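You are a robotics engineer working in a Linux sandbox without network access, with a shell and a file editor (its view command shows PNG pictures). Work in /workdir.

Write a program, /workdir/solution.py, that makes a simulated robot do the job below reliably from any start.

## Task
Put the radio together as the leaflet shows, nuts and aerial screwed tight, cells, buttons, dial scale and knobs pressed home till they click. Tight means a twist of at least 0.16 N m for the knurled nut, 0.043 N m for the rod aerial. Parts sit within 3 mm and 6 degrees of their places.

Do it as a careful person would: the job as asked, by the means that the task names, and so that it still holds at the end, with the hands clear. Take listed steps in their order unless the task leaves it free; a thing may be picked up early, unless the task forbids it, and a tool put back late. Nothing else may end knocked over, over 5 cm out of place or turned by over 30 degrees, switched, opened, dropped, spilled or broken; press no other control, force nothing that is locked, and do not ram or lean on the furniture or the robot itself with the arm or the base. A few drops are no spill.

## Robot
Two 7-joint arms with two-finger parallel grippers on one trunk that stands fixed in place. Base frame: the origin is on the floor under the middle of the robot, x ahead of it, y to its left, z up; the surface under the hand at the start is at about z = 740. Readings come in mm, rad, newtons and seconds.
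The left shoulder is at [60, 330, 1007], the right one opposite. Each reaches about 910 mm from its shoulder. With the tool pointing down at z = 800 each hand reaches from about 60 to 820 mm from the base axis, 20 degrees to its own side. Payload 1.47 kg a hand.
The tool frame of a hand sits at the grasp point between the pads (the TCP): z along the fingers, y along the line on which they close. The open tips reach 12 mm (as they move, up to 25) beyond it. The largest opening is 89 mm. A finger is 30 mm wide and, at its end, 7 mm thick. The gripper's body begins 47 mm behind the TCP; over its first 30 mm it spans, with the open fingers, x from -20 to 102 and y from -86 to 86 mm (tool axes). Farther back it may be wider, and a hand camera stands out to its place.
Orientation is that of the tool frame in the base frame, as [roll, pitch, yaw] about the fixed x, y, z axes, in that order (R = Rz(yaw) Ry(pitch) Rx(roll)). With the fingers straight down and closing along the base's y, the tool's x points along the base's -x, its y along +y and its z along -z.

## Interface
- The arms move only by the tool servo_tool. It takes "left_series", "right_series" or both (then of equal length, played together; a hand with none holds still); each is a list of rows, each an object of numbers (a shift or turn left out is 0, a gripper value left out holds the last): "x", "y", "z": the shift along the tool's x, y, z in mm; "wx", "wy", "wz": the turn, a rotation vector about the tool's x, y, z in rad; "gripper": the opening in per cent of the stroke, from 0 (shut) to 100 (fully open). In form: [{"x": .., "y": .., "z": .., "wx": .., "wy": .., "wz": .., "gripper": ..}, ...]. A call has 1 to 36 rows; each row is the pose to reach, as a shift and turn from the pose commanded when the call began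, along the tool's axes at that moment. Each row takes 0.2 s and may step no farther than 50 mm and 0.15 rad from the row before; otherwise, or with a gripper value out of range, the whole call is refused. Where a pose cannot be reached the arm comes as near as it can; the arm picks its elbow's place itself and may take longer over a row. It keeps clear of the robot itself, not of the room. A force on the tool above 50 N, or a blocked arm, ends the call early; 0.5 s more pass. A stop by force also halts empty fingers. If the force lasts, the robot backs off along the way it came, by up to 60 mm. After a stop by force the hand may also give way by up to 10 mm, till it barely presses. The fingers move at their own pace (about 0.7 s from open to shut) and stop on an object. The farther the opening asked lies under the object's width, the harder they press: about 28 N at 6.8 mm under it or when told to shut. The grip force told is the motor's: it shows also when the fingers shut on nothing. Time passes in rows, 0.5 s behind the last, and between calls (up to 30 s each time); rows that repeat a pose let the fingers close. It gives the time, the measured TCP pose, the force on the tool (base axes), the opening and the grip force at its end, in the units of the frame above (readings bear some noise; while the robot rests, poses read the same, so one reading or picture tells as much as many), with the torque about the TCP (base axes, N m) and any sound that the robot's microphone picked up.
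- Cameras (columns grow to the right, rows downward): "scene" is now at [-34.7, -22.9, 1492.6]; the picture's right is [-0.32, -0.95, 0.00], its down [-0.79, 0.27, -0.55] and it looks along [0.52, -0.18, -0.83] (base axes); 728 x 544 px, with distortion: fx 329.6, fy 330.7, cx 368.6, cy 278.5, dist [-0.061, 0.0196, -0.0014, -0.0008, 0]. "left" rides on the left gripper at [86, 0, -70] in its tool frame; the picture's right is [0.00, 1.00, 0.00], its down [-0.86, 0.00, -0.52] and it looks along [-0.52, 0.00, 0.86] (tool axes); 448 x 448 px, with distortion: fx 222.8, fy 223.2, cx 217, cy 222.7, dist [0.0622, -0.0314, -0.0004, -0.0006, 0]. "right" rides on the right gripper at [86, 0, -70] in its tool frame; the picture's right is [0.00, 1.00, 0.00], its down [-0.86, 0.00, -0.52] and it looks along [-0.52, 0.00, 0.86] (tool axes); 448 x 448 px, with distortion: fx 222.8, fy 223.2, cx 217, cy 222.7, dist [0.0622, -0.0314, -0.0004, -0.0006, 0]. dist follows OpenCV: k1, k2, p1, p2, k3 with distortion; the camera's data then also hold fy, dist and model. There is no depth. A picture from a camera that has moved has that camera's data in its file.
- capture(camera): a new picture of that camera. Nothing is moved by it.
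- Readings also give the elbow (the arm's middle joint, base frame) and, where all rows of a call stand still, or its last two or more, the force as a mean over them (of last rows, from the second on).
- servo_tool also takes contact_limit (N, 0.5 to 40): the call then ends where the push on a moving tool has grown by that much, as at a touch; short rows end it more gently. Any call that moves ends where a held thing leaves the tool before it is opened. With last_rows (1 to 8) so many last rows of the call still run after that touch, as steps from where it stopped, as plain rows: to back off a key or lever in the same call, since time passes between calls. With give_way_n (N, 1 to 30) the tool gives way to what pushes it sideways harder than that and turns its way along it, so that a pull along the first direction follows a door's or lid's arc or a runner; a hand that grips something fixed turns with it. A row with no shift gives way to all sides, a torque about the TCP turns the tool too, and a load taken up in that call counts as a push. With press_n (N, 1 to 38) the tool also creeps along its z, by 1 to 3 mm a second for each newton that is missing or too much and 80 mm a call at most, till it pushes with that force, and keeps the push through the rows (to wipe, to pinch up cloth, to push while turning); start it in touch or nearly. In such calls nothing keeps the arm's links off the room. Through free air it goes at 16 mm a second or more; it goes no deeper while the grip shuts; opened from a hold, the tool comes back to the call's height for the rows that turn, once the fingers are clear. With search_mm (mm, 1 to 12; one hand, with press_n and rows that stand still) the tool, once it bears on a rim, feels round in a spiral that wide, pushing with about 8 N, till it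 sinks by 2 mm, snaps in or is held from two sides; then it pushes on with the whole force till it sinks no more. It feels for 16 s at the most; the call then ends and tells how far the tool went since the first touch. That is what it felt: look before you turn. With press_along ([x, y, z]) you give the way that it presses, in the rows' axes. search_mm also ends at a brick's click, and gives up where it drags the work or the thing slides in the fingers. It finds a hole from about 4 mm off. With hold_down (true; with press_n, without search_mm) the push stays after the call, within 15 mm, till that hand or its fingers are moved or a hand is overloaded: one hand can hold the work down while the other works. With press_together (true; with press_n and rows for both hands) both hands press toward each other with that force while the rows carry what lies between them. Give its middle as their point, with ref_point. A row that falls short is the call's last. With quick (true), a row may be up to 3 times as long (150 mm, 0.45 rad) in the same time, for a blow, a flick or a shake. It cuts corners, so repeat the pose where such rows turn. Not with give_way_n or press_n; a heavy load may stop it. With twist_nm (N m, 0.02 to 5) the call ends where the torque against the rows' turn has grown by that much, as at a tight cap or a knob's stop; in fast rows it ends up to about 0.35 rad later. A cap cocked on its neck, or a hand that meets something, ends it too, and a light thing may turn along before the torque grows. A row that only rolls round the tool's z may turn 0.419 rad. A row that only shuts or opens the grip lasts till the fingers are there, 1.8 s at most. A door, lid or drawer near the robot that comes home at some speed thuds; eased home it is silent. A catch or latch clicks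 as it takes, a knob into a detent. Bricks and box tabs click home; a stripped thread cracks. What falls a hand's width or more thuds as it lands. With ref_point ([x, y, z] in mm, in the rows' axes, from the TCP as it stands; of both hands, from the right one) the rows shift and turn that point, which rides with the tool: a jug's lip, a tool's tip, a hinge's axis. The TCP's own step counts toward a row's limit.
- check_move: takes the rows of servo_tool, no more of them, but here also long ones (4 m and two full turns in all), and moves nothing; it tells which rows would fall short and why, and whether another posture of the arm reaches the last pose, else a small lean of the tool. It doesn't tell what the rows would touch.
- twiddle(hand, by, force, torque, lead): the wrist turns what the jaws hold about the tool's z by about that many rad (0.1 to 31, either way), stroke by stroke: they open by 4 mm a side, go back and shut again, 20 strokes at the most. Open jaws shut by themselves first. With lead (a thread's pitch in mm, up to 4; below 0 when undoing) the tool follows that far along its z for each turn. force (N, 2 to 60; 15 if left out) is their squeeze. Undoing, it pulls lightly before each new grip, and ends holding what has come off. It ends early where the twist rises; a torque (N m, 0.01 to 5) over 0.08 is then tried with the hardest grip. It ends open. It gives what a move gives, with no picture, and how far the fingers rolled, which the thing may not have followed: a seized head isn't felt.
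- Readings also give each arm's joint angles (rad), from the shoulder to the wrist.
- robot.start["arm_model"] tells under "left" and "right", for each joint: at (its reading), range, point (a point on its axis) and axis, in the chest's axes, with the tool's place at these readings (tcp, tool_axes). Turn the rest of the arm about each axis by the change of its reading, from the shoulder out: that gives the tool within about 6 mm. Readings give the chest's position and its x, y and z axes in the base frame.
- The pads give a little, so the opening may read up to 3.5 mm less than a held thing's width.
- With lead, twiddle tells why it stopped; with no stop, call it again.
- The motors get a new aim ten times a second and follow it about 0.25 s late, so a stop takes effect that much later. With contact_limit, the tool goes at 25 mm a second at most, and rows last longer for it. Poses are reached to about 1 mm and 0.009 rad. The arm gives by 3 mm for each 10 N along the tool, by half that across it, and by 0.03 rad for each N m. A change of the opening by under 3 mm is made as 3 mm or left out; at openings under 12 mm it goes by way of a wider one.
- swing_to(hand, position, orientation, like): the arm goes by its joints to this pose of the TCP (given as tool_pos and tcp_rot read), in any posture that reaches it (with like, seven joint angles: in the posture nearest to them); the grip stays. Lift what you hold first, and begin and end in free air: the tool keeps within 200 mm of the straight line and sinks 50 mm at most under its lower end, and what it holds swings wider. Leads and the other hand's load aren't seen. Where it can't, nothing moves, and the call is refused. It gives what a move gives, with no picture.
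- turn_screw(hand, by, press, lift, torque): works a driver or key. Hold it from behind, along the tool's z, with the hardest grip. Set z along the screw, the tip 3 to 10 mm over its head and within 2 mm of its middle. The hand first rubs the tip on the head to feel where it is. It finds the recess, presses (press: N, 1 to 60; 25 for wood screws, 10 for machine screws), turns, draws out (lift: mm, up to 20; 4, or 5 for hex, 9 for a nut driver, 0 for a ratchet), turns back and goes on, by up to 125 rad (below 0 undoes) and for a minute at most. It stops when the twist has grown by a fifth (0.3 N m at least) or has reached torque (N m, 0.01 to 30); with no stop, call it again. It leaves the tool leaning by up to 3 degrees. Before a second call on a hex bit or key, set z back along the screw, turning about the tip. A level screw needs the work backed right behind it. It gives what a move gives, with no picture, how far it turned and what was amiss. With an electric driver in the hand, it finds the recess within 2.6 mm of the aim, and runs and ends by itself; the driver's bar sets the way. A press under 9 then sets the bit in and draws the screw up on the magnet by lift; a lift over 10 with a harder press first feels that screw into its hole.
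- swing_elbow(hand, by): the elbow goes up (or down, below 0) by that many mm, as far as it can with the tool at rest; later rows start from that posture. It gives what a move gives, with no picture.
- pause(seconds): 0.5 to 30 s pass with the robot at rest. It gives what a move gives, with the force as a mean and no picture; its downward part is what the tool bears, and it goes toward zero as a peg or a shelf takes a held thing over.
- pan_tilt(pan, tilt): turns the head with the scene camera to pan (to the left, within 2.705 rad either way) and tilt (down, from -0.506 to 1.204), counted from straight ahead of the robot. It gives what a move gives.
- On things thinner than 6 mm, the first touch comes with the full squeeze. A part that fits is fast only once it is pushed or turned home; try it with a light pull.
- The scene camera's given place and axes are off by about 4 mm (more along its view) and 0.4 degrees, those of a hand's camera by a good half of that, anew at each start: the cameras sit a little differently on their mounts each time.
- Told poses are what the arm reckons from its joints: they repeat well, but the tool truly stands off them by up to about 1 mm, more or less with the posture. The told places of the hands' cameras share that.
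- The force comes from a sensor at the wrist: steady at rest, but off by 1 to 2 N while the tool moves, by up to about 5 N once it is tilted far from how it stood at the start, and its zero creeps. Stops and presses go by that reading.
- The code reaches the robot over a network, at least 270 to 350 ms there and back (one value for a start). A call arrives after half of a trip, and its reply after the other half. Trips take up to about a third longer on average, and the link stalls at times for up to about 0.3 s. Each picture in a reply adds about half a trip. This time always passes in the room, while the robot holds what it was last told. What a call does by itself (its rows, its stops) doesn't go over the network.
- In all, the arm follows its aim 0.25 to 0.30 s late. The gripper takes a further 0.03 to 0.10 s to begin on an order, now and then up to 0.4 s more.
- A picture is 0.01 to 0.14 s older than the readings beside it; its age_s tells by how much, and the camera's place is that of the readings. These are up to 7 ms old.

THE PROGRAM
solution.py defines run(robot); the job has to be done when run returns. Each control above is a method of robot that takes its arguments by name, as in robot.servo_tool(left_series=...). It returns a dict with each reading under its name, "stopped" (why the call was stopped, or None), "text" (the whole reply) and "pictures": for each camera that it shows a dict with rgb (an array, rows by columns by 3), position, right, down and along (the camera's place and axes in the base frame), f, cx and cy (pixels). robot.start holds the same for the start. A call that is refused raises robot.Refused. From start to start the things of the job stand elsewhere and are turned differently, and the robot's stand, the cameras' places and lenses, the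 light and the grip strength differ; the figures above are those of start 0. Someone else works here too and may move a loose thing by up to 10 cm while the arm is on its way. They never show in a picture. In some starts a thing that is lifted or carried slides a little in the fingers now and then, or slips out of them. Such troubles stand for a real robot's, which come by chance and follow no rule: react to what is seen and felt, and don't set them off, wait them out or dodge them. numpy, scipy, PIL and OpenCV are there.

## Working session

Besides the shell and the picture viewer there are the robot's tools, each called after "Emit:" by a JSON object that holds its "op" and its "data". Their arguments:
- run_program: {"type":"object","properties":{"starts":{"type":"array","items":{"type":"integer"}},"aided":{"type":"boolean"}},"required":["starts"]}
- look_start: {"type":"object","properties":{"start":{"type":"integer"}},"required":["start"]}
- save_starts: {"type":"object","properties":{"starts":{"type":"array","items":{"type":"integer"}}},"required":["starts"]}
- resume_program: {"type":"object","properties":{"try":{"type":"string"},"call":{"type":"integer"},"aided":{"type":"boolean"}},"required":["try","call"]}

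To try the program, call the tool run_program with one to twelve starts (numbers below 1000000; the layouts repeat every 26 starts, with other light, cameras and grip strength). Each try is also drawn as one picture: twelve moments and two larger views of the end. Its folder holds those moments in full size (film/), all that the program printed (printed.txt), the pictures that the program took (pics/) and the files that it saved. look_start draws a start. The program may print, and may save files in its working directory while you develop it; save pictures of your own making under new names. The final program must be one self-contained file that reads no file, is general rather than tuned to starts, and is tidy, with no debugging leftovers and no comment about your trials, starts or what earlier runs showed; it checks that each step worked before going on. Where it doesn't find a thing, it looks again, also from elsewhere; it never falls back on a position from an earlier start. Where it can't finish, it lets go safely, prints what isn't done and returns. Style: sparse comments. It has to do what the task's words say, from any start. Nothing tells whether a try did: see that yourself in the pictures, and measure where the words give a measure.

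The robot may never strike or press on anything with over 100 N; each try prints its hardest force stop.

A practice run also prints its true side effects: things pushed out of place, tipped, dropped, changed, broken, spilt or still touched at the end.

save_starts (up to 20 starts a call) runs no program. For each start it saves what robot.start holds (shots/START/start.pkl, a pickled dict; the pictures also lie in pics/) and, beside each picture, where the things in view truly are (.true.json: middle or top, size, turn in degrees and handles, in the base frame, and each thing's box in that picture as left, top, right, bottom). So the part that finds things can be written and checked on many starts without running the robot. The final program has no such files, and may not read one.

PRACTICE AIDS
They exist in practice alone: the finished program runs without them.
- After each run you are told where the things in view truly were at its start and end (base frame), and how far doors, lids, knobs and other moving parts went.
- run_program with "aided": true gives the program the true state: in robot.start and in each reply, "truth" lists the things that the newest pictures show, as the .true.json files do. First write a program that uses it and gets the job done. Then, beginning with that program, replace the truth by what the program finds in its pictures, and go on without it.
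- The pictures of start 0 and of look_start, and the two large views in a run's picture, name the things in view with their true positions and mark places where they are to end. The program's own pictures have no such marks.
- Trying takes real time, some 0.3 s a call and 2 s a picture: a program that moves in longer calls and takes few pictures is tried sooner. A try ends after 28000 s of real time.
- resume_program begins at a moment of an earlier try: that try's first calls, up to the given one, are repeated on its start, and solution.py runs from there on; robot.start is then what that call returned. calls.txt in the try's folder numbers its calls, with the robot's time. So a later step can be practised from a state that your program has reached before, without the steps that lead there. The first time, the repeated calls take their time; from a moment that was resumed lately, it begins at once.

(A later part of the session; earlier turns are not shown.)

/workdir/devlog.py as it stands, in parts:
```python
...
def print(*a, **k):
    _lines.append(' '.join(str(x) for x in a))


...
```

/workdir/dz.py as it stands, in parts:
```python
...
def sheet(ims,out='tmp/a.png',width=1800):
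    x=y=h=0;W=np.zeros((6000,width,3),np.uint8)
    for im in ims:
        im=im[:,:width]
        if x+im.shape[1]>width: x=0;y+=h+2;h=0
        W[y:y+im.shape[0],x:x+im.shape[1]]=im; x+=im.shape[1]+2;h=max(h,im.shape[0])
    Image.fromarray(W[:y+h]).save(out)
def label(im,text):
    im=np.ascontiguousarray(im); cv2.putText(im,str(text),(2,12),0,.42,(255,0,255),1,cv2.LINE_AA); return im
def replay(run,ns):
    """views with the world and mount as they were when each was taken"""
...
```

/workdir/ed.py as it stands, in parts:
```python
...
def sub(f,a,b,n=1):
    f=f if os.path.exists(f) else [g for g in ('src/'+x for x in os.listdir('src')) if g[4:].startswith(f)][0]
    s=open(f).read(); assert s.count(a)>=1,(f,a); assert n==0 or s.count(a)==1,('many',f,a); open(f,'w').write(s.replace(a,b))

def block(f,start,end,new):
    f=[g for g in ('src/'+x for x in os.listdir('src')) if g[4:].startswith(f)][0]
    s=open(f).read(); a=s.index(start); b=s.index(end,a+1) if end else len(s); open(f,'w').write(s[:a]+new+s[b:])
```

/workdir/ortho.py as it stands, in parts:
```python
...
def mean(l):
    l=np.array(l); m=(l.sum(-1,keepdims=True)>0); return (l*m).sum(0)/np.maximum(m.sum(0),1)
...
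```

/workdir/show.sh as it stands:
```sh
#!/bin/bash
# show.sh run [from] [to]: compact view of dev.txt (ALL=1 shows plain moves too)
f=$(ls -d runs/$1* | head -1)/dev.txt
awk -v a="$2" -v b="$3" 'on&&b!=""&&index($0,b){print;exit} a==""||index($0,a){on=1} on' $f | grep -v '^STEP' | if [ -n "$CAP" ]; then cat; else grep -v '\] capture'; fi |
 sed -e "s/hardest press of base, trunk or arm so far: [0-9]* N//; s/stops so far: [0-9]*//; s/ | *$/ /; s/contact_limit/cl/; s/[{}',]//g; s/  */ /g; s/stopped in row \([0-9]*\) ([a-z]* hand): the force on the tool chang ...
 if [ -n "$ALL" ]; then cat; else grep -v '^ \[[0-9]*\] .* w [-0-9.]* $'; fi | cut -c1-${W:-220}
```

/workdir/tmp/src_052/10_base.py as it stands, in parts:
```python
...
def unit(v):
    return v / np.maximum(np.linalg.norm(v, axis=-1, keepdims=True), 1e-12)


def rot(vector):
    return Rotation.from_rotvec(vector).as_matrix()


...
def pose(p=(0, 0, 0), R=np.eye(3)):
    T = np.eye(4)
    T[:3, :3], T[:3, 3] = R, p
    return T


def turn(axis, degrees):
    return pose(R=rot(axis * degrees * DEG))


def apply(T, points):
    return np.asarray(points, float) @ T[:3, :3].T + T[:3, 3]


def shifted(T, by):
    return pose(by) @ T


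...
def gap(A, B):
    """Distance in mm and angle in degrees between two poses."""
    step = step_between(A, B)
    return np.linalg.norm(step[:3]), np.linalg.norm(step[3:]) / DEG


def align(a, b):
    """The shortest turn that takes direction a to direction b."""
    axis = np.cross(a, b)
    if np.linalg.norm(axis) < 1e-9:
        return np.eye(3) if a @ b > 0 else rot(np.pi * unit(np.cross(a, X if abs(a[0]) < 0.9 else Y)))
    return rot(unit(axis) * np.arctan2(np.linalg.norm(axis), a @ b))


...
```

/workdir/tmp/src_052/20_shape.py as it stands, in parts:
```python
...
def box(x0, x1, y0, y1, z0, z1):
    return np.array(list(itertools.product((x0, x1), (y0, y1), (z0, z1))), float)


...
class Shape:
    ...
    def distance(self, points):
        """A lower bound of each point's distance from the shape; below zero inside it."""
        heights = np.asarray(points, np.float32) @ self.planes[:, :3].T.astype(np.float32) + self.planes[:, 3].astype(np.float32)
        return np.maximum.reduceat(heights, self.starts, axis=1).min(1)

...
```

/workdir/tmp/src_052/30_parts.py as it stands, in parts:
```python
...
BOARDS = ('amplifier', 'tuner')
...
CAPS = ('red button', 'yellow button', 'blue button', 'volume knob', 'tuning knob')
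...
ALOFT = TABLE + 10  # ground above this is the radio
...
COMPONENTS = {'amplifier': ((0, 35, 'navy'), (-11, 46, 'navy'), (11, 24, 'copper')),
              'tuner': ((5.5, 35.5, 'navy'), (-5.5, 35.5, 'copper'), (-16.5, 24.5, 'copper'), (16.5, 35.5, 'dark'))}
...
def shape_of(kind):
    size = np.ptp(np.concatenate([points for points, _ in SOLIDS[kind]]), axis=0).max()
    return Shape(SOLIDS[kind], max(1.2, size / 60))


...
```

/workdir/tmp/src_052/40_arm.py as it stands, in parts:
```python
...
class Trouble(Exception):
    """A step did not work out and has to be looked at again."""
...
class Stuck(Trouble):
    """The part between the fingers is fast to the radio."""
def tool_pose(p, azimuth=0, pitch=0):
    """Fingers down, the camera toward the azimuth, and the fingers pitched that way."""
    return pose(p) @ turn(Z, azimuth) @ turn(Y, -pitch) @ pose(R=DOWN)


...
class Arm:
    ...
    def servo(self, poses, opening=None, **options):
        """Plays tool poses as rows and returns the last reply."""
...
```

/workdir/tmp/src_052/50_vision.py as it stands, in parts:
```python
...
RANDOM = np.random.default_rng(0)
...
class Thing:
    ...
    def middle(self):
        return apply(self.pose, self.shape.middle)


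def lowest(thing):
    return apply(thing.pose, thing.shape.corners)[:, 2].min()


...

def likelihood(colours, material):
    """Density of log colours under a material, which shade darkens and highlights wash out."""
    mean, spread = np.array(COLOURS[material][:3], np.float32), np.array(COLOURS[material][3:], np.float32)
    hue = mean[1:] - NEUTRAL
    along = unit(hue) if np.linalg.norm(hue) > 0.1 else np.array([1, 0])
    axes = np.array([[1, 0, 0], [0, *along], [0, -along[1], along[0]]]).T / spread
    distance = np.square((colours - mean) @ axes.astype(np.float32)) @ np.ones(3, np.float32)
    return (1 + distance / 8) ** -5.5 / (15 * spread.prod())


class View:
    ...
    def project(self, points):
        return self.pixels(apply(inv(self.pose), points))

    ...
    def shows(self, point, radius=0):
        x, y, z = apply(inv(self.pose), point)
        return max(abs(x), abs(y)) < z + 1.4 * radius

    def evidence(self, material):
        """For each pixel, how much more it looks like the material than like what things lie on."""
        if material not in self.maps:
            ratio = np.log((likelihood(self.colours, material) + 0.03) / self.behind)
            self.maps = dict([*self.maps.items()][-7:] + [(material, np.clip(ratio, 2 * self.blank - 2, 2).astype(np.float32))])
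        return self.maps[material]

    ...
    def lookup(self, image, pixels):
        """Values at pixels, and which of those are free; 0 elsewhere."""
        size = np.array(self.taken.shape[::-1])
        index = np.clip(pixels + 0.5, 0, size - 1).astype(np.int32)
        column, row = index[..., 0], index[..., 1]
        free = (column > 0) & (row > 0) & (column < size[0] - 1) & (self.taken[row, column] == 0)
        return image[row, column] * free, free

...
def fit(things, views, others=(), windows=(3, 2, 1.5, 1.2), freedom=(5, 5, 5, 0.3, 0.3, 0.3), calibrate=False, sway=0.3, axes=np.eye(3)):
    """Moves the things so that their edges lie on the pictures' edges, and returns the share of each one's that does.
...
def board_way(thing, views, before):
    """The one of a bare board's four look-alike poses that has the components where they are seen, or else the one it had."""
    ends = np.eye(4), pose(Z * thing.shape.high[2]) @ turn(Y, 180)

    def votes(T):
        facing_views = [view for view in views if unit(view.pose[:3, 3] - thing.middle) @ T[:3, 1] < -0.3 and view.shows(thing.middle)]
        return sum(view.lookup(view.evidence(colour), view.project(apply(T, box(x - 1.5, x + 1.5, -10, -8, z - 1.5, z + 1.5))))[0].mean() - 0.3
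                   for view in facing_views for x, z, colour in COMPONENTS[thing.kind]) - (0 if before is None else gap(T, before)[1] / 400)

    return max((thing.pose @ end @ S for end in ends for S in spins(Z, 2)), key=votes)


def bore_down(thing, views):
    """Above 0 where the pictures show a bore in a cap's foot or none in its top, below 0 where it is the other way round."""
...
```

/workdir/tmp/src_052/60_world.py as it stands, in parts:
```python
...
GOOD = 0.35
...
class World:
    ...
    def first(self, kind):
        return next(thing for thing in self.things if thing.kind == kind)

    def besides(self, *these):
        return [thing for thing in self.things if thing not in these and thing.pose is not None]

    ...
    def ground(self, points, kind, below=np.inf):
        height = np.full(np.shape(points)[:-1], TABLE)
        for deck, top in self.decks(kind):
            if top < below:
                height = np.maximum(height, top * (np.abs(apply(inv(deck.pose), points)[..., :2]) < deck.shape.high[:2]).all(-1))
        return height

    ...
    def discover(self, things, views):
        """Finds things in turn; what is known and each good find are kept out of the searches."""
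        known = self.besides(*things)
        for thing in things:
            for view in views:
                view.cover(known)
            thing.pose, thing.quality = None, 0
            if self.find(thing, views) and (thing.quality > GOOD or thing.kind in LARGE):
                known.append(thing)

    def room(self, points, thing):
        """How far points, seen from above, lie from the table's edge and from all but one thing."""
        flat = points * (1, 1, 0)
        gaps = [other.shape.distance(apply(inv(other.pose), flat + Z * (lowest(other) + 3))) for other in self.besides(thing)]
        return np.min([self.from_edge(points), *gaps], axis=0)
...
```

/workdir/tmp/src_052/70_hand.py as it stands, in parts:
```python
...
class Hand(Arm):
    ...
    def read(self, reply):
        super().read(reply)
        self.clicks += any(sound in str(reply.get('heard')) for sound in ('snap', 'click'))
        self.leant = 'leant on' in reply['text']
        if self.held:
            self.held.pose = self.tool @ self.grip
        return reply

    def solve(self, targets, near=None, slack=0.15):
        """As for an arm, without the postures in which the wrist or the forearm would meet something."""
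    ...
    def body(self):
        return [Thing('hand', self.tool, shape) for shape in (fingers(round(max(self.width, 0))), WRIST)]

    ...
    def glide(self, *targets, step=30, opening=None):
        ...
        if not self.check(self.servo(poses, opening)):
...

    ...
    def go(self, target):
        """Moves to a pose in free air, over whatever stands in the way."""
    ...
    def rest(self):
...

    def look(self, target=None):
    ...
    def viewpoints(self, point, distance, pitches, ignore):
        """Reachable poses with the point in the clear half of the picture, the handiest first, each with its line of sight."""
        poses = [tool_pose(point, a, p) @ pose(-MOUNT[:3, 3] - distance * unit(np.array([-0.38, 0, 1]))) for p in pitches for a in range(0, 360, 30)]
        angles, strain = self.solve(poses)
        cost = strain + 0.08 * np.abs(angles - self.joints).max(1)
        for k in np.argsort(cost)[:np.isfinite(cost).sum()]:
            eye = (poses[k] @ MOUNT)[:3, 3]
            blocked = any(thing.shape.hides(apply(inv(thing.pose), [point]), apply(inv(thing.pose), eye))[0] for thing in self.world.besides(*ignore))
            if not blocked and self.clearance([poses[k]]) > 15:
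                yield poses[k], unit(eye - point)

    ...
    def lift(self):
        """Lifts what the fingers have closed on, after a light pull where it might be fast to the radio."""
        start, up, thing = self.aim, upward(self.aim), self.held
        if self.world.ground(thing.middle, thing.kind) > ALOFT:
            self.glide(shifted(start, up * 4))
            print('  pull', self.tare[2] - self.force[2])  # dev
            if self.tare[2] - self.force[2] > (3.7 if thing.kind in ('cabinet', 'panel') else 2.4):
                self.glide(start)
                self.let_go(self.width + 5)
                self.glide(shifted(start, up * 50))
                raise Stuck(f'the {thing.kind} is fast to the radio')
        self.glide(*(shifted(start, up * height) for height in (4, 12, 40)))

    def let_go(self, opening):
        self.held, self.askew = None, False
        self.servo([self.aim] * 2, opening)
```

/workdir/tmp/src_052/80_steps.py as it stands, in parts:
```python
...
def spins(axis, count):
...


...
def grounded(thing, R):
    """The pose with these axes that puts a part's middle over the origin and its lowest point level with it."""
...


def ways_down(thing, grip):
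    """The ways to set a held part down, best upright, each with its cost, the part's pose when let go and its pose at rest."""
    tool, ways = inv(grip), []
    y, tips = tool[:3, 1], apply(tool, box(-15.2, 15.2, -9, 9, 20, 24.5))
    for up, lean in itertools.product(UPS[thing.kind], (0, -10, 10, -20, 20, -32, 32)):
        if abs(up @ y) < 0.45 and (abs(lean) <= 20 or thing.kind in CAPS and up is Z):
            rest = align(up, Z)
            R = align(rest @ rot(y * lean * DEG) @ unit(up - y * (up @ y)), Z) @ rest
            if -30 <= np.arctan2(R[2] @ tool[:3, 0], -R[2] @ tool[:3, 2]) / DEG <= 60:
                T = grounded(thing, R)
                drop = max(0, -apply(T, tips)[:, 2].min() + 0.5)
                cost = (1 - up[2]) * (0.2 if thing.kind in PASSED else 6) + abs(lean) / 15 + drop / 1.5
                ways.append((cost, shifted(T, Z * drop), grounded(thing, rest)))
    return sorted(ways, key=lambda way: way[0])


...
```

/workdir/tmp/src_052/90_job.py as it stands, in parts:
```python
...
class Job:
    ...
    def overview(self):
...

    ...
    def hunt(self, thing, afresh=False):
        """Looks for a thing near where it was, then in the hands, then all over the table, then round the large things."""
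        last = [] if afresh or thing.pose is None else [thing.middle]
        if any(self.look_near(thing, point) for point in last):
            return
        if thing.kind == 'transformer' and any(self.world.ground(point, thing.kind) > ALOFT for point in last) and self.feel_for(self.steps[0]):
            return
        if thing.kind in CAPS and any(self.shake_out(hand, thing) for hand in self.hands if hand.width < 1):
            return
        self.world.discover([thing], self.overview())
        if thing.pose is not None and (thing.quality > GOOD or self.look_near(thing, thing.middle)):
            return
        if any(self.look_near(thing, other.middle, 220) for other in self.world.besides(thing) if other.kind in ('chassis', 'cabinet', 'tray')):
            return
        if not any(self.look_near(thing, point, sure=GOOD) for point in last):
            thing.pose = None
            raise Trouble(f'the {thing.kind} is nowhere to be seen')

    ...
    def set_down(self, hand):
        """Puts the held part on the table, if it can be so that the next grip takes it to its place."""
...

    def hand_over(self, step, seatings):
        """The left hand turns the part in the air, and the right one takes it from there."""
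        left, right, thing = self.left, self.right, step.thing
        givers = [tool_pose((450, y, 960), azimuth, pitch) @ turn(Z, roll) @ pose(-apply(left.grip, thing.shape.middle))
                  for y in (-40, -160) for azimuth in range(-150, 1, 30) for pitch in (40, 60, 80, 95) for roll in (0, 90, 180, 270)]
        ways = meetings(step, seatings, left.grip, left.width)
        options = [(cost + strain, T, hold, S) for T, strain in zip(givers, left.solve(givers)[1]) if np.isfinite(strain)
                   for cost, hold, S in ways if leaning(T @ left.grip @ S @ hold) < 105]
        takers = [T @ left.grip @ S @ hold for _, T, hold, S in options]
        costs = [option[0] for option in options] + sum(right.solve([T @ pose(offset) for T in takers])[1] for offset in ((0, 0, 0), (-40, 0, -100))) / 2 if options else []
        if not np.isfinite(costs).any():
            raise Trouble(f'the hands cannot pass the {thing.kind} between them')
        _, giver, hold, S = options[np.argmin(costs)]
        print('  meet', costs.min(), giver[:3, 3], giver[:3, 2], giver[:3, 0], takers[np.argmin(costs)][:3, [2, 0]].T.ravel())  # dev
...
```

```bash
cd /workdir && cat ed.py; cat > tmp/e.py <<'E'
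exec(open('ed.py').read())
sub('60', """                known.append(thing)

""", """                known.append(thing)
        finds = [thing for thing in things if thing.pose is not None]
        for thing in [weak for weak, other in itertools.permutations(finds, 2) if weak not in known and other.quality > weak.quality and other.contains(weak.middle)]:
            thing.pose, thing.quality = None, 0

""")
sub('60', '''"""Finds things in turn; what is known and each good find are kept out of the searches."""''',
 '''"""Finds things in turn; what is known and each good find are kept out of the searches, and a weak find yields to a better one."""''')
sub('50', """        return apply(self.pose, self.shape.middle)

""", """        return apply(self.pose, self.shape.middle)

    def contains(self, point):
        return self.shape.distance(apply(inv(self.pose), [point]))[0] < 2

""")
sub('90', """        self.world.discover([thing], self.overview())
""", """        vague = [other for other in self.world.besides(thing) if other.kind in (*CAPS, 'nut', 'transformer') and not other.mounted and other.quality < GOOD + self.world.doubt / 20]
        self.world.discover([thing, *vague], self.overview())
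""")
sub('80', """    tool, ways = inv(grip), []
    y, tips = tool[:3, 1], apply(tool, box(-15.2, 15.2, -9, 9, 20, 24.5))
""", """    tool, ways = inv(grip), []
    y, tips = tool[:3, 1], apply(tool, box(-15.2, 15.2, -9, 9, 20, 24.5))
    if thing.kind in BOARDS and abs(y[1]) > 0.9:
        # Held by its faces, a board is stood down leaning, and sinks onto its back.
        return [(0, grounded(thing, rot(-0.5 * X)), grounded(thing, align(-Y, Z)))]
""")
block('70', "        if self.world.ground(thing.middle, thing.kind) > ALOFT:\n", "    def let_go(self", '''        pulls = (4, 8) if self.world.ground(thing.middle, thing.kind) > ALOFT else ()
        for height in pulls:
            self.servo([shifted(start, up * height)])
            print('  pull', self.tare[2] - self.force[2])  # dev
            fast = self.tare[2] - self.force[2] > (3.7 if thing.kind in ('cabinet', 'panel') else 2.4)
            if fast or self.width < self.held_width - 4:
                self.servo([start])
                self.let_go(self.held_width + 5)
                self.glide(shifted(start, up * 50))
                raise Stuck(f'the {thing.kind} is fast to the radio') if fast else Trouble(f'the fingers have slid off the {thing.kind}')
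        self.glide(*(shifted(start, up * height) for height in (max(pulls, default=4), 12, 40)))

''')
sub('70', "cost = strain + 0.08 * np.abs(angles - self.joints).max(1)\n", "cost = strain + 0.08 * np.abs(angles - self.joints).max(1) + self.world.doubt * RANDOM.random(len(poses)) / 3\n")
sub('90', """    def hand_over(self, step, seatings):
""", '''    def show_board(self, thing):
        """Holds a board that lay on its components before the right camera, which tells its top from its foot."""
        left, right = self.left, self.right
        poses = [tool_pose((450, 0, 980), azimuth, pitch) @ turn(Z, roll) for azimuth in (-120, -90) for pitch in (85, 105) for roll in (0, 90, 180, 270)]
        left.go(poses[np.argmin(left.solve(poses)[1])])
        for target, sight in right.viewpoints(thing.middle, 170, (25, 50, 75), [thing]):
            if sight @ thing.pose[:3, 1] < -0.7:
                views = [right.look(target)]
                fit([thing], views, left.body(), (10, 8, 6, 5, 4, 3, 2, 1.5, 1.2), (3, 3, 3, 0.03, 0.03, 0.03))
                before = thing.pose  # dev
                thing.pose = board_way(thing, views, thing.pose)
                print('  shown', gap(before, thing.pose), sight @ before[:3, 1])  # dev
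                if gap(thing.pose, left.tool @ left.grip)[1] > 90:
                    left.grip = left.grip @ end_for_end(thing)
                break
        right.rest()

    def hand_over(self, step, seatings):
''')
sub('90', """        left, right, thing = self.left, self.right, step.thing
        givers =""", """        left, right, thing = self.left, self.right, step.thing
        if thing.kind in BOARDS and left.grip[2, 1] < -0.6:
            self.show_board(thing)
        givers =""")
sub('50', """def likelihood(colours""", """def end_for_end(board):
    return pose(Z * board.shape.high[2]) @ turn(Y, 180)


def likelihood(colours""")
sub('50', """    ends = np.eye(4), pose(Z * thing.shape.high[2]) @ turn(Y, 180)

""", "")
sub('50', "for end in ends for S", "for end in (np.eye(4), end_for_end(thing)) for S")
E
python3 tmp/e.py; grep -n "def lift" -A22 src/70_hand.py; grep -n "'amplifier': \[" -A4 src/30_parts.py; sed -n 18,28p src/80_steps.py
```

```text
import os
def sub(f,a,b,n=1):
    f=f if os.path.exists(f) else [g for g in ('src/'+x for x in os.listdir('src')) if g[4:].startswith(f)][0]
    s=open(f).read(); assert s.count(a)>=1,(f,a); assert n==0 or s.count(a)==1,('many',f,a); open(f,'w').write(s.replace(a,b))

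def block(f,start,end,new):
    f=[g for g in ('src/'+x for x in os.listdir('src')) if g[4:].startswith(f)][0]
    s=open(f).read(); a=s.index(start); b=s.index(end,a+1) if end else len(s); open(f,'w').write(s[:a]+new+s[b:])
261:    def lift(self):
262-        """Lifts what the fingers have closed on, after a light pull where it might be fast to the radio."""
263-        start, up, thing = self.aim, upward(self.aim), self.held
264-        pulls = (4, 8) if self.world.ground(thing.middle, thing.kind) > ALOFT else ()
265-        for height in pulls:
266-            self.servo([shifted(start, up * height)])
267-            print('  pull', self.tare[2] - self.force[2])  # dev
268-            fast = self.tare[2] - self.force[2] > (3.7 if thing.kind in ('cabinet', 'panel') else 2.4)
269-            if fast or self.width < self.held_width - 4:
270-                self.servo([start])
271-                self.let_go(self.held_width + 5)
272-                self.glide(shifted(start, up * 50))
273-                raise Stuck(f'the {thing.kind} is fast to the radio') if fast else Trouble(f'the fingers have slid off the {thing.kind}')
274-        self.glide(*(shifted(start, up * height) for height in (max(pulls, default=4), 12, 40)))
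275-
276-    def let_go(self, opening):
277-        self.held, self.askew = None, False
278-        self.servo([self.aim] * 2, opening)
279-
280-

# Where a part can be pinched to move it about: the middle, the closing axis, the width and how deep the tips may go.
PINCHES = {
    'transformer': [((0, 0, 13), Y, 13, 7), ((0, 0, 13), X, 24, 7)],
    'speaker': [((0, 0, 17), turn(Z, a)[:3, 0], 26.2, 3.7) for a in (0, 22, 45, 67)] + [((0, -19, 1.3), X, 58, 7)],
    'amplifier': [((0, 0, z), X, 44, 7) for z in (14, 30, 52)] + [((0, 0, 35), Z, 70, 7), ((0, -5, 35), X, 31, 4), ((0, -5, 35), Z, 31, 4)],
    'tuner': [((0, 0, z), X, 56, 7) for z in (12, 24, 44)] + [((0, 0, 30), Z, 60, 7), ((0, -5, 30), X, 42.4, 4), ((0, -5, 30), Z, 19, 4)],
    'cell': [((0, 0, 0), Y, 25.2, 7), ((0, 0, 0), X, 49.6, 7)], 'rod': [((0, 0, 0), Y, 12.8, 2.4), ((39, 0, 0), Y, 10, 2.4)],
    'cabinet': [((x, s * 44.15, 80), Y, 3.7, 10) for s in SIDES for x in (0, -30, 30)] + [((s * 87.15, 0, 78), X, 3.7, 12) for s in SIDES],
    'panel': [((0, -28, 15.5), Y, 23.3, 5), ((0, -28, 15.5), X, 73.3, 5)],
    'handle': [((0, 0, 34), Y, 15.6, 7), ((68, 0, 2), Y, 16.2, 7), ((70, 0, 2), Z, 4, 6.5)],
```

```bash
cd /workdir && cat > tmp/e.py <<'E'
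exec(open('ed.py').read())
block('50', "def board_way(", "def bore_down(", '''def components(kind, T, views):
    """How well the pictures show a board's components where this pose has them."""
    middle = apply(T, shape_of(kind).middle)
    return sum(view.lookup(view.evidence(colour), view.project(apply(T, box(x - 1.5, x + 1.5, -10, -8, z - 1.5, z + 1.5))))[0].mean() - 0.3
               for view in views if unit(view.pose[:3, 3] - middle) @ T[:3, 1] < -0.3 and view.shows(middle) for x, z, colour in COMPONENTS[kind])


def board_way(thing, views, before):
    """The one of a bare board's four look-alike poses that has the components where they are seen, or else the one it had."""
    ways = [thing.pose @ end @ S for end in (np.eye(4), end_for_end(thing)) for S in spins(Z, 2)]
    return max(ways, key=lambda T: components(thing.kind, T, views) - (0 if before is None else gap(T, before)[1] / 400))


''')
block('90', "                before = thing.pose  # dev\n", "        right.rest()\n\n    def hand_over", '''                kept, turned = (components(thing.kind, T, views) for T in (thing.pose, thing.pose @ end_for_end(thing)))
                print('  shown', kept, turned, sight @ thing.pose[:3, 1])  # dev
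                if turned > kept:
                    left.grip = left.grip @ end_for_end(thing)
                break
''')
E
python3 tmp/e.py; cat > e11.py <<'E'

_place10, DROPPED, ATTEMPTS = Job.place, [], 9


def _drop_place(self, step):
    thing, hand = step.thing, self.right
    if thing.kind in BOARDS and DROPPED.count(thing) < 2:
        DROPPED.append(thing)
        if DROPPED.count(thing) == 1:
            global ways_down
            keep = ways_down
            ways_down = lambda thing, grip: [(0, grounded(thing, rot(0.5 * X)), grounded(thing, align(Y, Z) @ rot(Y * np.pi * (RANDOM.random() < 0.6))))]
            try:
                self.set_down(hand)
            finally:
                ways_down = keep
        else:
            self.set_down(hand)
        print('  DROP', thing.kind)
        raise Trouble('test drop')
    return _place10(self, step)


Job.place = _drop_place
E
cat build.py; python3 build.py 4 053_start104 2 e11.py
```

```text
"""build.py final | build.py [until] [run state] [experiment file]"""
import sys,glob,pickle,zlib,base64
src=''.join(open(f).read() for f in sorted(glob.glob('src/*.py')))
a=sys.argv[1:]
if a[:1]==['final']:
    src=''.join(l for l in src.splitlines(True) if not l.rstrip().endswith('# dev'))
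else:
    resume=None
    if len(a)>2 and a[1]!='-':
        run=sorted(glob.glob(f'runs/{a[1]}*'))[0]
        start,states=pickle.load(open(run+'/states.pkl','rb')); s=dict(states[a[2]],start=start,step=int(a[2].split('r')[0].rstrip('h')),again='r' in a[2])
        resume=base64.b64encode(zlib.compress(pickle.dumps(s))).decode(); print('resume',run,'call',s['n'])
    src+=f'\n\nUNTIL = {a[0] if a else 99}\nRESUME = {resume!r}\n'+open('devlog.py').read()+(open(a[3]).read() if len(a)>3 else '')
open('solution.py','w').write(src); compile(src,'solution.py','exec')
resume runs/053_start104 call 187
```

```bash
cd /workdir && cat >> e11.py <<'E'
_do11 = Job.do
Job.do = lambda self, step: None if step.kind in ('transformer', 'speaker') else _do11(self, step)
Job.make_room = lambda self, step: None
E
python3 build.py 4 - - e11.py
```

```text
(no output)
```

Emit:
{"op": "run_program", "data": {"starts": [104,105,116,117,121,122], "aided": true}}

```text
start 104: the program ran to its end; ended at 588 s after 320 calls; force stops 0; side effects: none; picture: runs/054_start104/film.png
truly, at the start (base frame, mm): radio chassis middle [556.0, -286.0, 796.0], turned -90.0 degrees; transformer middle [701.0, 112.0, 755.0], turned -24.0 degrees; square speaker middle [278.0, -59.0, 750.0], turned -140.0 degrees; amplifier board middle [654.0, -13.0, 783.0], turned -90.0 degrees; tuner board middle [655.0, -89.0, 778.0], turned -90.0 degrees; ferrite rod middle [534.0, 65.0, 754.0], turned -90.0 degrees; radio cabinet middle [683.0, -544.0, 784.0], turned -123.0 degrees; control panel middle [489.0, -553.0, 750.0], turned 86.0 degrees; carrying handle middle [645.0, -295.0, 758.0], turned -90.0 degrees; radio cell middle [759.0, 71.0, 753.0], turned 39.0 degrees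; radio cell middle [374.0, 96.0, 753.0], turned 59.0 degrees; radio cell middle [620.0, 113.0, 761.0], turned -40.0 degrees; knurled nut middle [711.0, -270.0, 746.0], turned 161.0 degrees; knurled nut middle [405.0, -104.0, 746.0], turned 156.0 degrees; red band button middle [602.0, -67.0, 754.0], turned -171.0 degrees; yellow band button middle [708.0, -129.0, 746.0], turned -19.0 degrees
truly, at the end (base frame, mm): radio chassis middle [556.0, -286.0, 796.0], turned -90.0 degrees; transformer middle [701.0, 112.0, 755.0], turned -24.0 degrees; square speaker middle [278.0, -59.0, 750.0], turned -140.0 degrees; amplifier board middle [549.0, -324.0, 786.0], turned -90.0 degrees; tuner board middle [524.0, -326.0, 781.0], turned -90.0 degrees; ferrite rod middle [534.0, 65.0, 755.0], turned -90.0 degrees; radio cabinet middle [683.0, -544.0, 784.0], turned -123.0 degrees; control panel middle [489.0, -553.0, 750.0], turned 86.0 degrees; carrying handle middle [645.0, -295.0, 758.0], turned -90.0 degrees; radio cell middle [759.0, 71.0, 753.0], turned 39.0 degrees; radio cell middle [374.0, 96.0, 753.0], turned 59.0 degrees; radio cell middle [620.0, 113.0, 761.0], turned -40.0 degrees; knurled nut middle [711.0, -270.0, 746.0], turned 161.0 degrees; knurled nut middle [405.0, -104.0, 746.0], turned 156.0 degrees; red band button middle [602.0, -67.0, 754.0], turned -171.0 degrees; yellow band button middle [708.0, -129.0, 746.0], turned -19.0 degrees
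2 done;  ; real 663 cpu 46 MB 451 calls 320 in calls 575

start 105: the program ran to its end; ended at 1000 s after 552 calls; force stops 0; side effects: none; picture: runs/054_start105/film.png
truly, at the start (base frame, mm): radio chassis middle [440.0, -455.0, 796.0], turned -162.0 degrees; transformer middle [705.0, -51.0, 751.0], turned 3.0 degrees; square speaker middle [755.0, 3.0, 750.0], turned 37.0 degrees; amplifier board middle [654.0, -113.0, 783.0], turned -90.0 degrees; tuner board middle [655.0, -189.0, 778.0], turned -90.0 degrees; ferrite rod middle [739.0, -244.0, 746.0], turned -79.0 degrees; radio cabinet middle [657.0, -698.0, 784.0], turned -41.0 degrees; control panel middle [382.0, -668.0, 750.0], turned -138.0 degrees; carrying handle middle [654.0, -407.0, 758.0], turned -94.0 degrees; radio cell middle [335.0, -75.0, 753.0], turned -140.0 degrees; radio cell middle [606.0, -231.0, 761.0], turned 173.0 degrees; radio cell middle [593.0, 103.0, 753.0], turned -7.0 degrees; knurled nut middle [704.0, -118.0, 746.0], turned 39.0 degrees; knurled nut middle [476.0, 52.0, 746.0], turned 94.0 degrees; red band button middle [330.0, -8.0, 746.0], turned 137.0 degrees; yellow band button middle [515.0, -11.0, 754.0], turned -126.0 degrees
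truly, at the end (base frame, mm): radio chassis middle [441.0, -455.0, 796.0], turned -162.0 degrees; transformer middle [705.0, -51.0, 751.0], turned 3.0 degrees; square speaker middle [755.0, 3.0, 750.0], turned 37.0 degrees; amplifier board middle [402.0, -459.0, 786.0], turned -162.0 degrees; tuner board middle [328.0, 122.0, 745.0], turned 60.0 degrees; ferrite rod middle [739.0, -244.0, 746.0], turned -79.0 degrees; radio cabinet middle [657.0, -698.0, 784.0], turned -41.0 degrees; control panel middle [382.0, -668.0, 750.0], turned -138.0 degrees; carrying handle middle [654.0, -407.0, 758.0], turned -94.0 degrees; radio cell middle [335.0, -75.0, 753.0], turned -140.0 degrees; radio cell middle [607.0, -231.0, 761.0], turned 173.0 degrees; radio cell middle [593.0, 103.0, 753.0], turned -7.0 degrees; knurled nut middle [704.0, -118.0, 746.0], turned 39.0 degrees; knurled nut middle [476.0, 52.0, 746.0], turned 94.0 degrees; red band button middle [330.0, -8.0, 746.0], turned 137.0 degrees; yellow band button middle [516.0, -11.0, 754.0], turned -126.0 degrees
1 done; Not done: transformer, speaker, tuner, cell, cell, cell, rod, cabinet, ; real 1112 cpu 65 MB 441 calls 552 in calls 1003

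start 116: the program ran to its end; ended at 572 s after 293 calls; force stops 0; side effects: none; picture: runs/054_start116/film.png
truly, at the start (base frame, mm): radio chassis middle [538.0, -358.0, 796.0], turned -94.0 degrees; transformer middle [531.0, 179.0, 751.0], turned -72.0 degrees; square speaker middle [833.0, 34.0, 750.0], turned -111.0 degrees; amplifier board middle [695.0, -58.0, 783.0], turned -89.0 degrees; tuner board middle [697.0, -134.0, 778.0], turned -89.0 degrees; ferrite rod middle [384.0, -300.0, 746.0], turned -124.0 degrees; radio cabinet middle [781.0, -609.0, 784.0], turned 173.0 degrees; control panel middle [492.0, -625.0, 750.0], turned 119.0 degrees; carrying handle middle [661.0, -424.0, 758.0], turned -92.0 degrees; radio cell middle [604.0, 68.0, 761.0], turned 52.0 degrees; radio cell middle [358.0, -153.0, 753.0], turned -3.0 degrees; radio cell middle [714.0, -348.0, 753.0], turned 69.0 degrees; knurled nut middle [444.0, -409.0, 746.0], turned 39.0 degrees; knurled nut middle [661.0, 126.0, 746.0], turned 28.0 degrees; red band button middle [348.0, -75.0, 746.0], turned -124.0 degrees; yellow band button middle [367.0, -196.0, 746.0], turned 52.0 degrees
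truly, at the end (base frame, mm): radio chassis middle [539.0, -358.0, 796.0], turned -93.0 degrees; transformer middle [531.0, 179.0, 751.0], turned -72.0 degrees; square speaker middle [833.0, 34.0, 750.0], turned -111.0 degrees; amplifier board middle [529.0, -395.0, 786.0], turned -93.0 degrees; tuner board middle [504.0, -396.0, 781.0], turned -93.0 degrees; ferrite rod middle [384.0, -300.0, 746.0], turned -124.0 degrees; radio cabinet middle [781.0, -609.0, 784.0], turned 173.0 degrees; control panel middle [492.0, -625.0, 750.0], turned 119.0 degrees; carrying handle middle [661.0, -424.0, 758.0], turned -92.0 degrees; radio cell middle [604.0, 68.0, 761.0], turned 52.0 degrees; radio cell middle [358.0, -153.0, 753.0], turned -3.0 degrees; radio cell middle [714.0, -348.0, 753.0], turned 69.0 degrees; knurled nut middle [444.0, -409.0, 746.0], turned 39.0 degrees; knurled nut middle [661.0, 126.0, 746.0], turned 28.0 degrees; red band button middle [348.0, -75.0, 746.0], turned -124.0 degrees; yellow band button middle [367.0, -196.0, 746.0], turned 52.0 degrees
2 done;  ; real 662 cpu 49 MB 451 calls 293 in calls 573

start 117: the program ran to its end; ended at 1019 s after 548 calls; force stops 0; side effects: none; picture: runs/054_start117/film.png
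truly, at the start (base frame, mm): radio chassis middle [504.0, -333.0, 796.0], turned -158.0 degrees; transformer middle [445.0, 79.0, 751.0], turned -34.0 degrees; square speaker middle [434.0, -92.0, 750.0], turned -22.0 degrees; amplifier board middle [704.0, -63.0, 783.0], turned -90.0 degrees; tuner board middle [705.0, -139.0, 778.0], turned -90.0 degrees; ferrite rod middle [619.0, 149.0, 746.0], turned 96.0 degrees; radio cabinet middle [757.0, -619.0, 784.0], turned 21.0 degrees; control panel middle [522.0, -613.0, 750.0], turned -154.0 degrees; carrying handle middle [696.0, -332.0, 758.0], turned -100.0 degrees; radio cell middle [532.0, -186.0, 761.0], turned 132.0 degrees; radio cell middle [832.0, 15.0, 753.0], turned 74.0 degrees; radio cell middle [750.0, 90.0, 753.0], turned 8.0 degrees; knurled nut middle [661.0, -161.0, 754.0], turned 84.0 degrees; knurled nut middle [519.0, -481.0, 746.0], turned -146.0 degrees; red band button middle [626.0, -198.0, 754.0], turned 106.0 degrees; yellow band button middle [706.0, 33.0, 754.0], turned -13.0 degrees
truly, at the end (base frame, mm): radio chassis middle [503.0, -333.0, 796.0], turned -158.0 degrees; transformer middle [445.0, 79.0, 751.0], turned -34.0 degrees; square speaker middle [434.0, -91.0, 750.0], turned -23.0 degrees; amplifier board middle [466.0, -340.0, 786.0], turned -158.0 degrees; tuner board middle [359.0, 180.0, 745.0], turned -149.0 degrees; ferrite rod middle [619.0, 149.0, 746.0], turned 96.0 degrees; radio cabinet middle [757.0, -619.0, 784.0], turned 21.0 degrees; control panel middle [522.0, -613.0, 750.0], turned -154.0 degrees; carrying handle middle [696.0, -332.0, 758.0], turned -100.0 degrees; radio cell middle [549.0, -179.0, 761.0], turned 131.0 degrees; radio cell middle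 [832.0, 15.0, 753.0], turned 74.0 degrees; radio cell middle [750.0, 90.0, 753.0], turned 8.0 degrees; knurled nut middle [669.0, -163.0, 754.0], turned 85.0 degrees; knurled nut middle [519.0, -481.0, 746.0], turned -146.0 degrees; red band button middle [634.0, -200.0, 754.0], turned 107.0 degrees; yellow band button middle [712.0, 32.0, 754.0], turned -12.0 degrees
1 done; Not done: transformer, speaker, tuner, cell, cell, cell, rod, cabinet, ; real 1132 cpu 66 MB 451 calls 548 in calls 1024

start 121: the program ran to its end; ended at 517 s after 268 calls; force stops 0; side effects: none; picture: runs/054_start121/film.png
truly, at the start (base frame, mm): radio chassis middle [357.0, -366.0, 796.0], turned -8.0 degrees; transformer middle [406.0, -64.0, 751.0], turned -4.0 degrees; square speaker middle [703.0, 40.0, 756.0], turned -169.0 degrees; amplifier board middle [662.0, -23.0, 783.0], turned -88.0 degrees; tuner board middle [666.0, -99.0, 778.0], turned -88.0 degrees; ferrite rod middle [496.0, 29.0, 754.0], turned 178.0 degrees; radio cabinet middle [638.0, -618.0, 784.0], turned 81.0 degrees; control panel middle [392.0, -533.0, 750.0], turned -142.0 degrees; carrying handle middle [640.0, -388.0, 758.0], turned 171.0 degrees; radio cell middle [521.0, -205.0, 757.0], turned 110.0 degrees; radio cell middle [556.0, 197.0, 753.0], turned -8.0 degrees; radio cell middle [491.0, -305.0, 753.0], turned -122.0 degrees; knurled nut middle [374.0, -267.0, 746.0], turned 128.0 degrees; knurled nut middle [457.0, -125.0, 750.0], turned 47.0 degrees; red band button middle [519.0, -363.0, 746.0], turned -41.0 degrees; yellow band button middle [716.0, -143.0, 748.0], turned -88.0 degrees
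truly, at the end (base frame, mm): radio chassis middle [357.0, -366.0, 796.0], turned -8.0 degrees; transformer middle [406.0, -64.0, 751.0], turned -4.0 degrees; square speaker middle [703.0, 40.0, 756.0], turned -170.0 degrees; amplifier board middle [394.0, -379.0, 786.0], turned -8.0 degrees; tuner board middle [392.0, -404.0, 781.0], turned -8.0 degrees; ferrite rod middle [497.0, 29.0, 755.0], turned 178.0 degrees; radio cabinet middle [638.0, -618.0, 784.0], turned 81.0 degrees; control panel middle [392.0, -533.0, 750.0], turned -142.0 degrees; carrying handle middle [640.0, -388.0, 758.0], turned 171.0 degrees; radio cell middle [521.0, -205.0, 757.0], turned 110.0 degrees; radio cell middle [556.0, 197.0, 753.0], turned -8.0 degrees; radio cell middle [491.0, -305.0, 753.0], turned -122.0 degrees; knurled nut middle [374.0, -267.0, 746.0], turned 128.0 degrees; knurled nut middle [457.0, -125.0, 750.0], turned 47.0 degrees; red band button middle [519.0, -363.0, 746.0], turned -41.0 degrees; yellow band button middle [716.0, -143.0, 748.0], turned -88.0 degrees
2 done;  ; real 605 cpu 42 MB 452 calls 268 in calls 519

start 122: the program ran to its end; ended at 483 s after 266 calls; force stops 0; side effects: none; picture: runs/054_start122/film.png
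truly, at the start (base frame, mm): radio chassis middle [590.0, -322.0, 796.0], turned -89.0 degrees; transformer middle [358.0, -129.0, 751.0], turned -108.0 degrees; square speaker middle [753.0, 112.0, 756.0], turned 66.0 degrees; amplifier board middle [704.0, -13.0, 783.0], turned -90.0 degrees; tuner board middle [705.0, -89.0, 778.0], turned -90.0 degrees; ferrite rod middle [536.0, -181.0, 746.0], turned 2.0 degrees; radio cabinet middle [715.0, -612.0, 784.0], turned -48.0 degrees; control panel middle [436.0, -558.0, 750.0], turned -21.0 degrees; carrying handle middle [704.0, -369.0, 758.0], turned -109.0 degrees; radio cell middle [508.0, 15.0, 761.0], turned -128.0 degrees; radio cell middle [613.0, 218.0, 753.0], turned -37.0 degrees; radio cell middle [536.0, 95.0, 761.0], turned -4.0 degrees; knurled nut middle [386.0, -372.0, 746.0], turned -144.0 degrees; knurled nut middle [401.0, -197.0, 746.0], turned -166.0 degrees; yellow band button middle [494.0, -230.0, 746.0], turned -175.0 degrees; blue band button middle [703.0, -241.0, 746.0], turned 143.0 degrees
truly, at the end (base frame, mm): radio chassis middle [590.0, -322.0, 796.0], turned -89.0 degrees; transformer middle [358.0, -129.0, 751.0], turned -108.0 degrees; square speaker middle [753.0, 112.0, 756.0], turned 66.0 degrees; amplifier board middle [583.0, -360.0, 786.0], turned -89.0 degrees; tuner board middle [558.0, -362.0, 781.0], turned -89.0 degrees; ferrite rod middle [536.0, -181.0, 746.0], turned 2.0 degrees; radio cabinet middle [715.0, -612.0, 784.0], turned -48.0 degrees; control panel middle [436.0, -558.0, 750.0], turned -21.0 degrees; carrying handle middle [704.0, -369.0, 758.0], turned -109.0 degrees; radio cell middle [508.0, 15.0, 761.0], turned -128.0 degrees; radio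 cell middle [613.0, 218.0, 753.0], turned -37.0 degrees; radio cell middle [536.0, 95.0, 761.0], turned -4.0 degrees; knurled nut middle [386.0, -372.0, 746.0], turned -144.0 degrees; knurled nut middle [401.0, -197.0, 746.0], turned -166.0 degrees; red band button middle [765.0, -12.0, 746.0], turned -174.0 degrees; yellow band button middle [494.0, -230.0, 746.0], turned -175.0 degrees
2 done;  ; real 546 cpu 40 MB 451 calls 266 in calls 467
```

```bash
cd /workdir && for s in 104 105 116 117 121 122; do echo "== $s"; grep -E "^  (shown|fetch|drag|sweep)|^[a-z]+: " runs/054_start$s/dev.txt | sed -E 's/([0-9]\.[0-9]{2})[0-9]+/\1/g' | cut -c1-100; done
```

```text
== 104
amplifier: test drop
amplifier: the amplifier has slipped out of the left hand
  fetch amplifier 
amplifier: test drop
tuner: test drop
tuner: the tuner has slipped out of the left hand
  shown -4.13 -3.14 -0.80
tuner: test drop
== 105
amplifier: test drop
  shown -0.43 -1.51 -0.74
amplifier: test drop
amplifier: the fingers found 0.0 mm, not the amplifier
tuner: test drop
  shown -1.36 -2.26 -0.77
tuner: the tuner is held at the wrong end
  shown -2.73 -1.54 -0.77
tuner: the tuner is held at the wrong end
  shown -1.72 -1.71 -0.78
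tuner: the tuner is held at the wrong end
  shown -1.83 -2.05 -0.77
tuner: test drop
  shown -6.57 -5.18 -0.75
tuner: the tuner is held at the wrong end
tuner: the tuner is held at the wrong end
  shown -4.31 -2.06 -0.74
tuner: the tuner is held at the wrong end
  shown -1.2 -1.54 -0.83
tuner: the tuner is held at the wrong end
== 116
amplifier: test drop
  shown 0.97 -1.83 -0.77
amplifier: test drop
tuner: test drop
  shown -1.70 -1.99 -0.76
tuner: the tuner is held at the wrong end
  shown -0.67 -2.03 -0.76
tuner: test drop
== 117
amplifier: test drop
  shown 1.20 -2.99 -0.72
amplifier: test drop
tuner: test drop
  shown -2.71 -1.98 -0.75
tuner: test drop
  shown -6.54 -6.54 -0.75
tuner: the tuner is held at the wrong end
  shown -6.54 -6.54 -0.75
tuner: the tuner is not home
tuner: the fingers found 0.0 mm, not the tuner
tuner: the fingers found 0.0 mm, not the tuner
  fetch tuner 
  shown -6.54 -6.55 -0.75
tuner: the fingers found 9.7 mm, not the tuner
  shown -6.89 -6.89 -0.75
tuner: the fingers found 9.7 mm, not the tuner
  shown -6.20 -6.20 -0.74
tuner: the tuner is held at the wrong end
== 121
amplifier: test drop
  shown 3.40 -1.99 -0.78
amplifier: test drop
amplifier: the fingers found 0.0 mm, not the amplifier
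tuner: test drop
  shown -2.33 -0.98 -0.74
tuner: test drop
== 122
amplifier: test drop
  shown -3.06 0.76 -0.72
amplifier: test drop
tuner: test drop
  shown -2.76 -1.52 -0.75
tuner: test drop
```

```bash
cd /workdir && for s in 105 117; do CAP=1 ./show.sh 054_start$s "=== 3" | grep -E "capture|shown|^tuner|locate" | awk '/capture/{printf "%s%s ", $1, substr($3,1,1); next} {print}' | sed -E 's/([0-9]\.[0-9]{2})[0-9]+/\1/g; s/moved.*tilt//' | cut -c1-120 | head -36; done; cat ov.py
```

```text
[164]r [168]r [170]r  locate tuner True 0.66 [656.09 -189.71 777.94]  3.5 
tuner: test drop
[186]l  locate tuner True 0.72 [325.18 106.11 745.15]  90.0 
[190]l [192]l  locate tuner True 0.59 [327.77 106.48 745.15]  90.0 
[201]r  shown -1.36 -2.26 -0.77
[209]r [212]r [214]r tuner: the tuner is held at the wrong end
[226]l  locate tuner True 0.76 [330.9 118.54 745.15]  90.0 
[229]l [231]l  locate tuner True 0.65 [329.75 118.99 745.15]  90.0 
[240]r  shown -2.73 -1.54 -0.77
[248]r [251]r [253]r tuner: the tuner is held at the wrong end
[266]l  locate tuner True 0.75 [331.77 117.77 745.15]  90.0 
[269]l [271]l  locate tuner True 0.67 [330.7 118.11 745.15]  90.0 
[280]r  shown -1.72 -1.71 -0.78
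[288]r [291]r [293]r tuner: the tuner is held at the wrong end
[307]r [309]r [311]r [313]r [315]r [317]r [319]r [321]r [324]l [326]l [328]l [330]l [334]l [336]l  locate tuner True 0.6
[345]r  shown -1.83 -2.05 -0.77
[354]r [357]r [359]r tuner: test drop
[377]l  locate tuner True 0.87 [320.96 114.59 745.15]  90.0 
[381]l [383]l  locate tuner True 0.88 [321.76 116.19 745.15]  90.0 
[392]r  shown -6.57 -5.18 -0.75
[400]r [403]r [405]r tuner: the tuner is held at the wrong end
[418]l  locate tuner True 0.88 [329.69 119.04 745.15]  90.0 
[422]l [424]l  locate tuner True 0.82 [329.23 119.01 745.15]  90.0 
[435]r [437]r [439]r tuner: the tuner is held at the wrong end
[452]l  locate tuner True 0.88 [331.75 117.54 745.15]  90.0 
[455]l [457]l  locate tuner True 0.86 [331.71 117.42 745.15]  90.0 
[466]r  shown -4.31 -2.06 -0.74
[473]r [475]r [477]r tuner: the tuner is held at the wrong end
[491]r [493]r [495]r [497]r [499]r [501]r [503]r [505]r [508]l [510]l [512]l [514]l [518]l [520]l  locate tuner True 0.8
[529]r  shown -1.2 -1.54 -0.83
[536]r [538]r [540]r tuner: the tuner is held at the wrong end
[154]r [157]r [160]r  locate tuner True 0.44 [705.72 -138.81 777.98]  5.5 
tuner: test drop
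[176]l  locate tuner True 0.8 [367.42 190.74 745.15]  90.0 
[180]l [182]l  locate tuner True 0.74 [367.55 193.64 745.15]  90.0 
[191]r  shown -2.71 -1.98 -0.75
[199]r [202]r [204]r tuner: test drop
[222]l  locate tuner True 0.89 [365.24 187.6 745.15]  90.0 
[226]l [228]l  locate tuner True 0.89 [365.91 187.53 745.15]  90.0 
[238]r  shown -6.54 -6.54 -0.75
[246]r [249]r [251]r tuner: the tuner is held at the wrong end
[265]l  locate tuner True 0.89 [369.82 173.5 745.15]  90.0 
[268]l [270]l  locate tuner True 0.86 [369.24 173.85 745.15]  90.0 
[279]r  shown -6.54 -6.54 -0.75
[285]r [287]r [290]r [303]r [306]r [313]r [315]r [317]r tuner: the tuner is not home
[319]r [321]r [323]r [325]r [327]r [329]r [331]r [333]r [335]l [337]l [340]l [342]l [346]l [348]l  locate tuner True 0.7
tuner: the fingers found 0.0 mm not the tuner
[358]r  locate tuner True 0.88 [471.9 -192.01 745.28]  89.9 
[363]l [365]l  locate tuner True 0.59 [473.87 -192.23 745.68]  89.6 
tuner: the fingers found 0.0 mm not the tuner
[375]r  locate tuner True 0.87 [487.06 -186.55 745.43]  90.8 
[378]r [380]r  locate tuner True 0.84 [487.1 -186.33 745.15]  90.0 
[397]l [399]l  locate tuner True 0.89 [357.06 181.44 745.15]  90.0 
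[408]r  shown -6.54 -6.55 -0.75
[416]r [419]r [421]r tuner: the fingers found 9.7 mm not the tuner
[440]l  locate tuner True 0.9 [360.07 180.41 745.2]  90.0 
[443]l [445]l  locate tuner True 0.89 [360.1 179.29 745.15]  90.0 
[454]r  shown -6.89 -6.89 -0.75
[461]r [464]r [466]r tuner: the fingers found 9.7 mm not the tuner
[486]r [488]r [490]r [492]r [494]r [496]r [498]r [500]r [503]l [505]l [507]l [509]l [513]l [515]l  locate tuner True 0.8
[524]r  shown -6.20 -6.20 -0.74
[531]r [534]r [536]r tuner: the tuner is held at the wrong end
"""ov.py run n[:kinds] ... : overlays of the believed poses (as of the next capture if +) on logged pictures"""
from dz import *
run=sys.argv[1]; ims=[]; size=int(sys.argv[2])
for a in sys.argv[3:]:
    n,*k=a.split(':'); w,arms,vs=replay(run,(int(n),)); v=vs[0]; kinds=k[0].split(',') if k else []
    ths=[t for t in w.besides() if any(t.kind.startswith(x) for x in kinds) and v.shows(t.middle,t.shape.radius)]
    ims.append(label(overlay(v,ths,size if ths else size/448,others=[t for t in w.besides() if t not in ths],whole=not ths,pad=14),n))
sheet(ims)
```

```bash
cd /workdir && cat > tmp/t2.py <<'E'
exec(open('dz.py').read())
ims=[]
for run,ns in (('054_start105',(168,192,201,212,240,377,383,392,403)),('054_start117',(157,182,191,222,228,238,249,375,380)),('054_start122',())):
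    for n in ns:
        w,arms,vs=replay(run,(n,)); v=vs[0]; t=w.first('tuner')
        c=np.clip(v.project(t.middle),60,388).astype(int)
        im=cv2.resize(v.rgb[c[1]-60:c[1]+60,c[0]-60:c[0]+60],None,fx=2.4,fy=2.4,interpolation=cv2.INTER_CUBIC)
        ims.append(label(np.clip(im*1.5,0,255).astype(np.uint8),n))
sheet(ims)
E
python3 tmp/t2.py; grep -n "'tuner'\|'amplifier'" src/30_parts.py | cut -c1-250 | head -4; grep -n "navy\|copper\|'dark'\|green\|board" src/15_colour.py | cut -c1-220
```

```text
81:    'amplifier': board_solids(44, 70, 'amber'), 'tuner': board_solids(56, 60, 'green'),
99:HOMES = {'amplifier': pose((-14, 87, 8)), 'tuner': pose((62, 87, 8)), 'aerial': pose((122, 88, 8)), 'dial scale': pose((14, -36, 16))}
100:BOARDS = ('amplifier', 'tuner')
111:COMPONENTS = {'amplifier': ((0, 35, 'navy'), (-11, 46, 'navy'), (11, 24, 'copper')),
1:# Colours relative to the table top, as logarithms: brightness, red and blue over green; then their spreads
5:    'grey': (-0.38, 0.1, 0.15, 0.35, 0.03, 0.03), 'dark': (-1.05, 0.11, 0.13, 0.33, 0.05, 0.06), 'steel': (-0.15, 0.11, 0.11, 0.45, 0.04, 0.05),
7:    'yellow': (-0.1, 0.26, -0.81, 0.4, 0.25, 0.05), 'blue': (-0.43, -0.24, 0.6, 0.28, 0.2, 0.06), 'navy': (-0.76, -0.16, 0.67, 0.28, 0.17, 0.08),
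8:    'brass': (-0.45, 0.29, -0.65, 0.38, 0.14, 0.055), 'copper': (-0.6, 0.64, -0.49, 0.36, 0.2, 0.06), 'cream': (0.22, 0.15, 0.02, 0.2, 0.025, 0.025),
10:    'brown': (-0.47, 0.42, -0.07, 0.2, 0.08, 0.045), 'amber': (-0.65, 0.47, -0.4, 0.33, 0.18, 0.08), 'green': (-0.95, -0.2, -0.3, 0.35, 0.16, 0.18),
```

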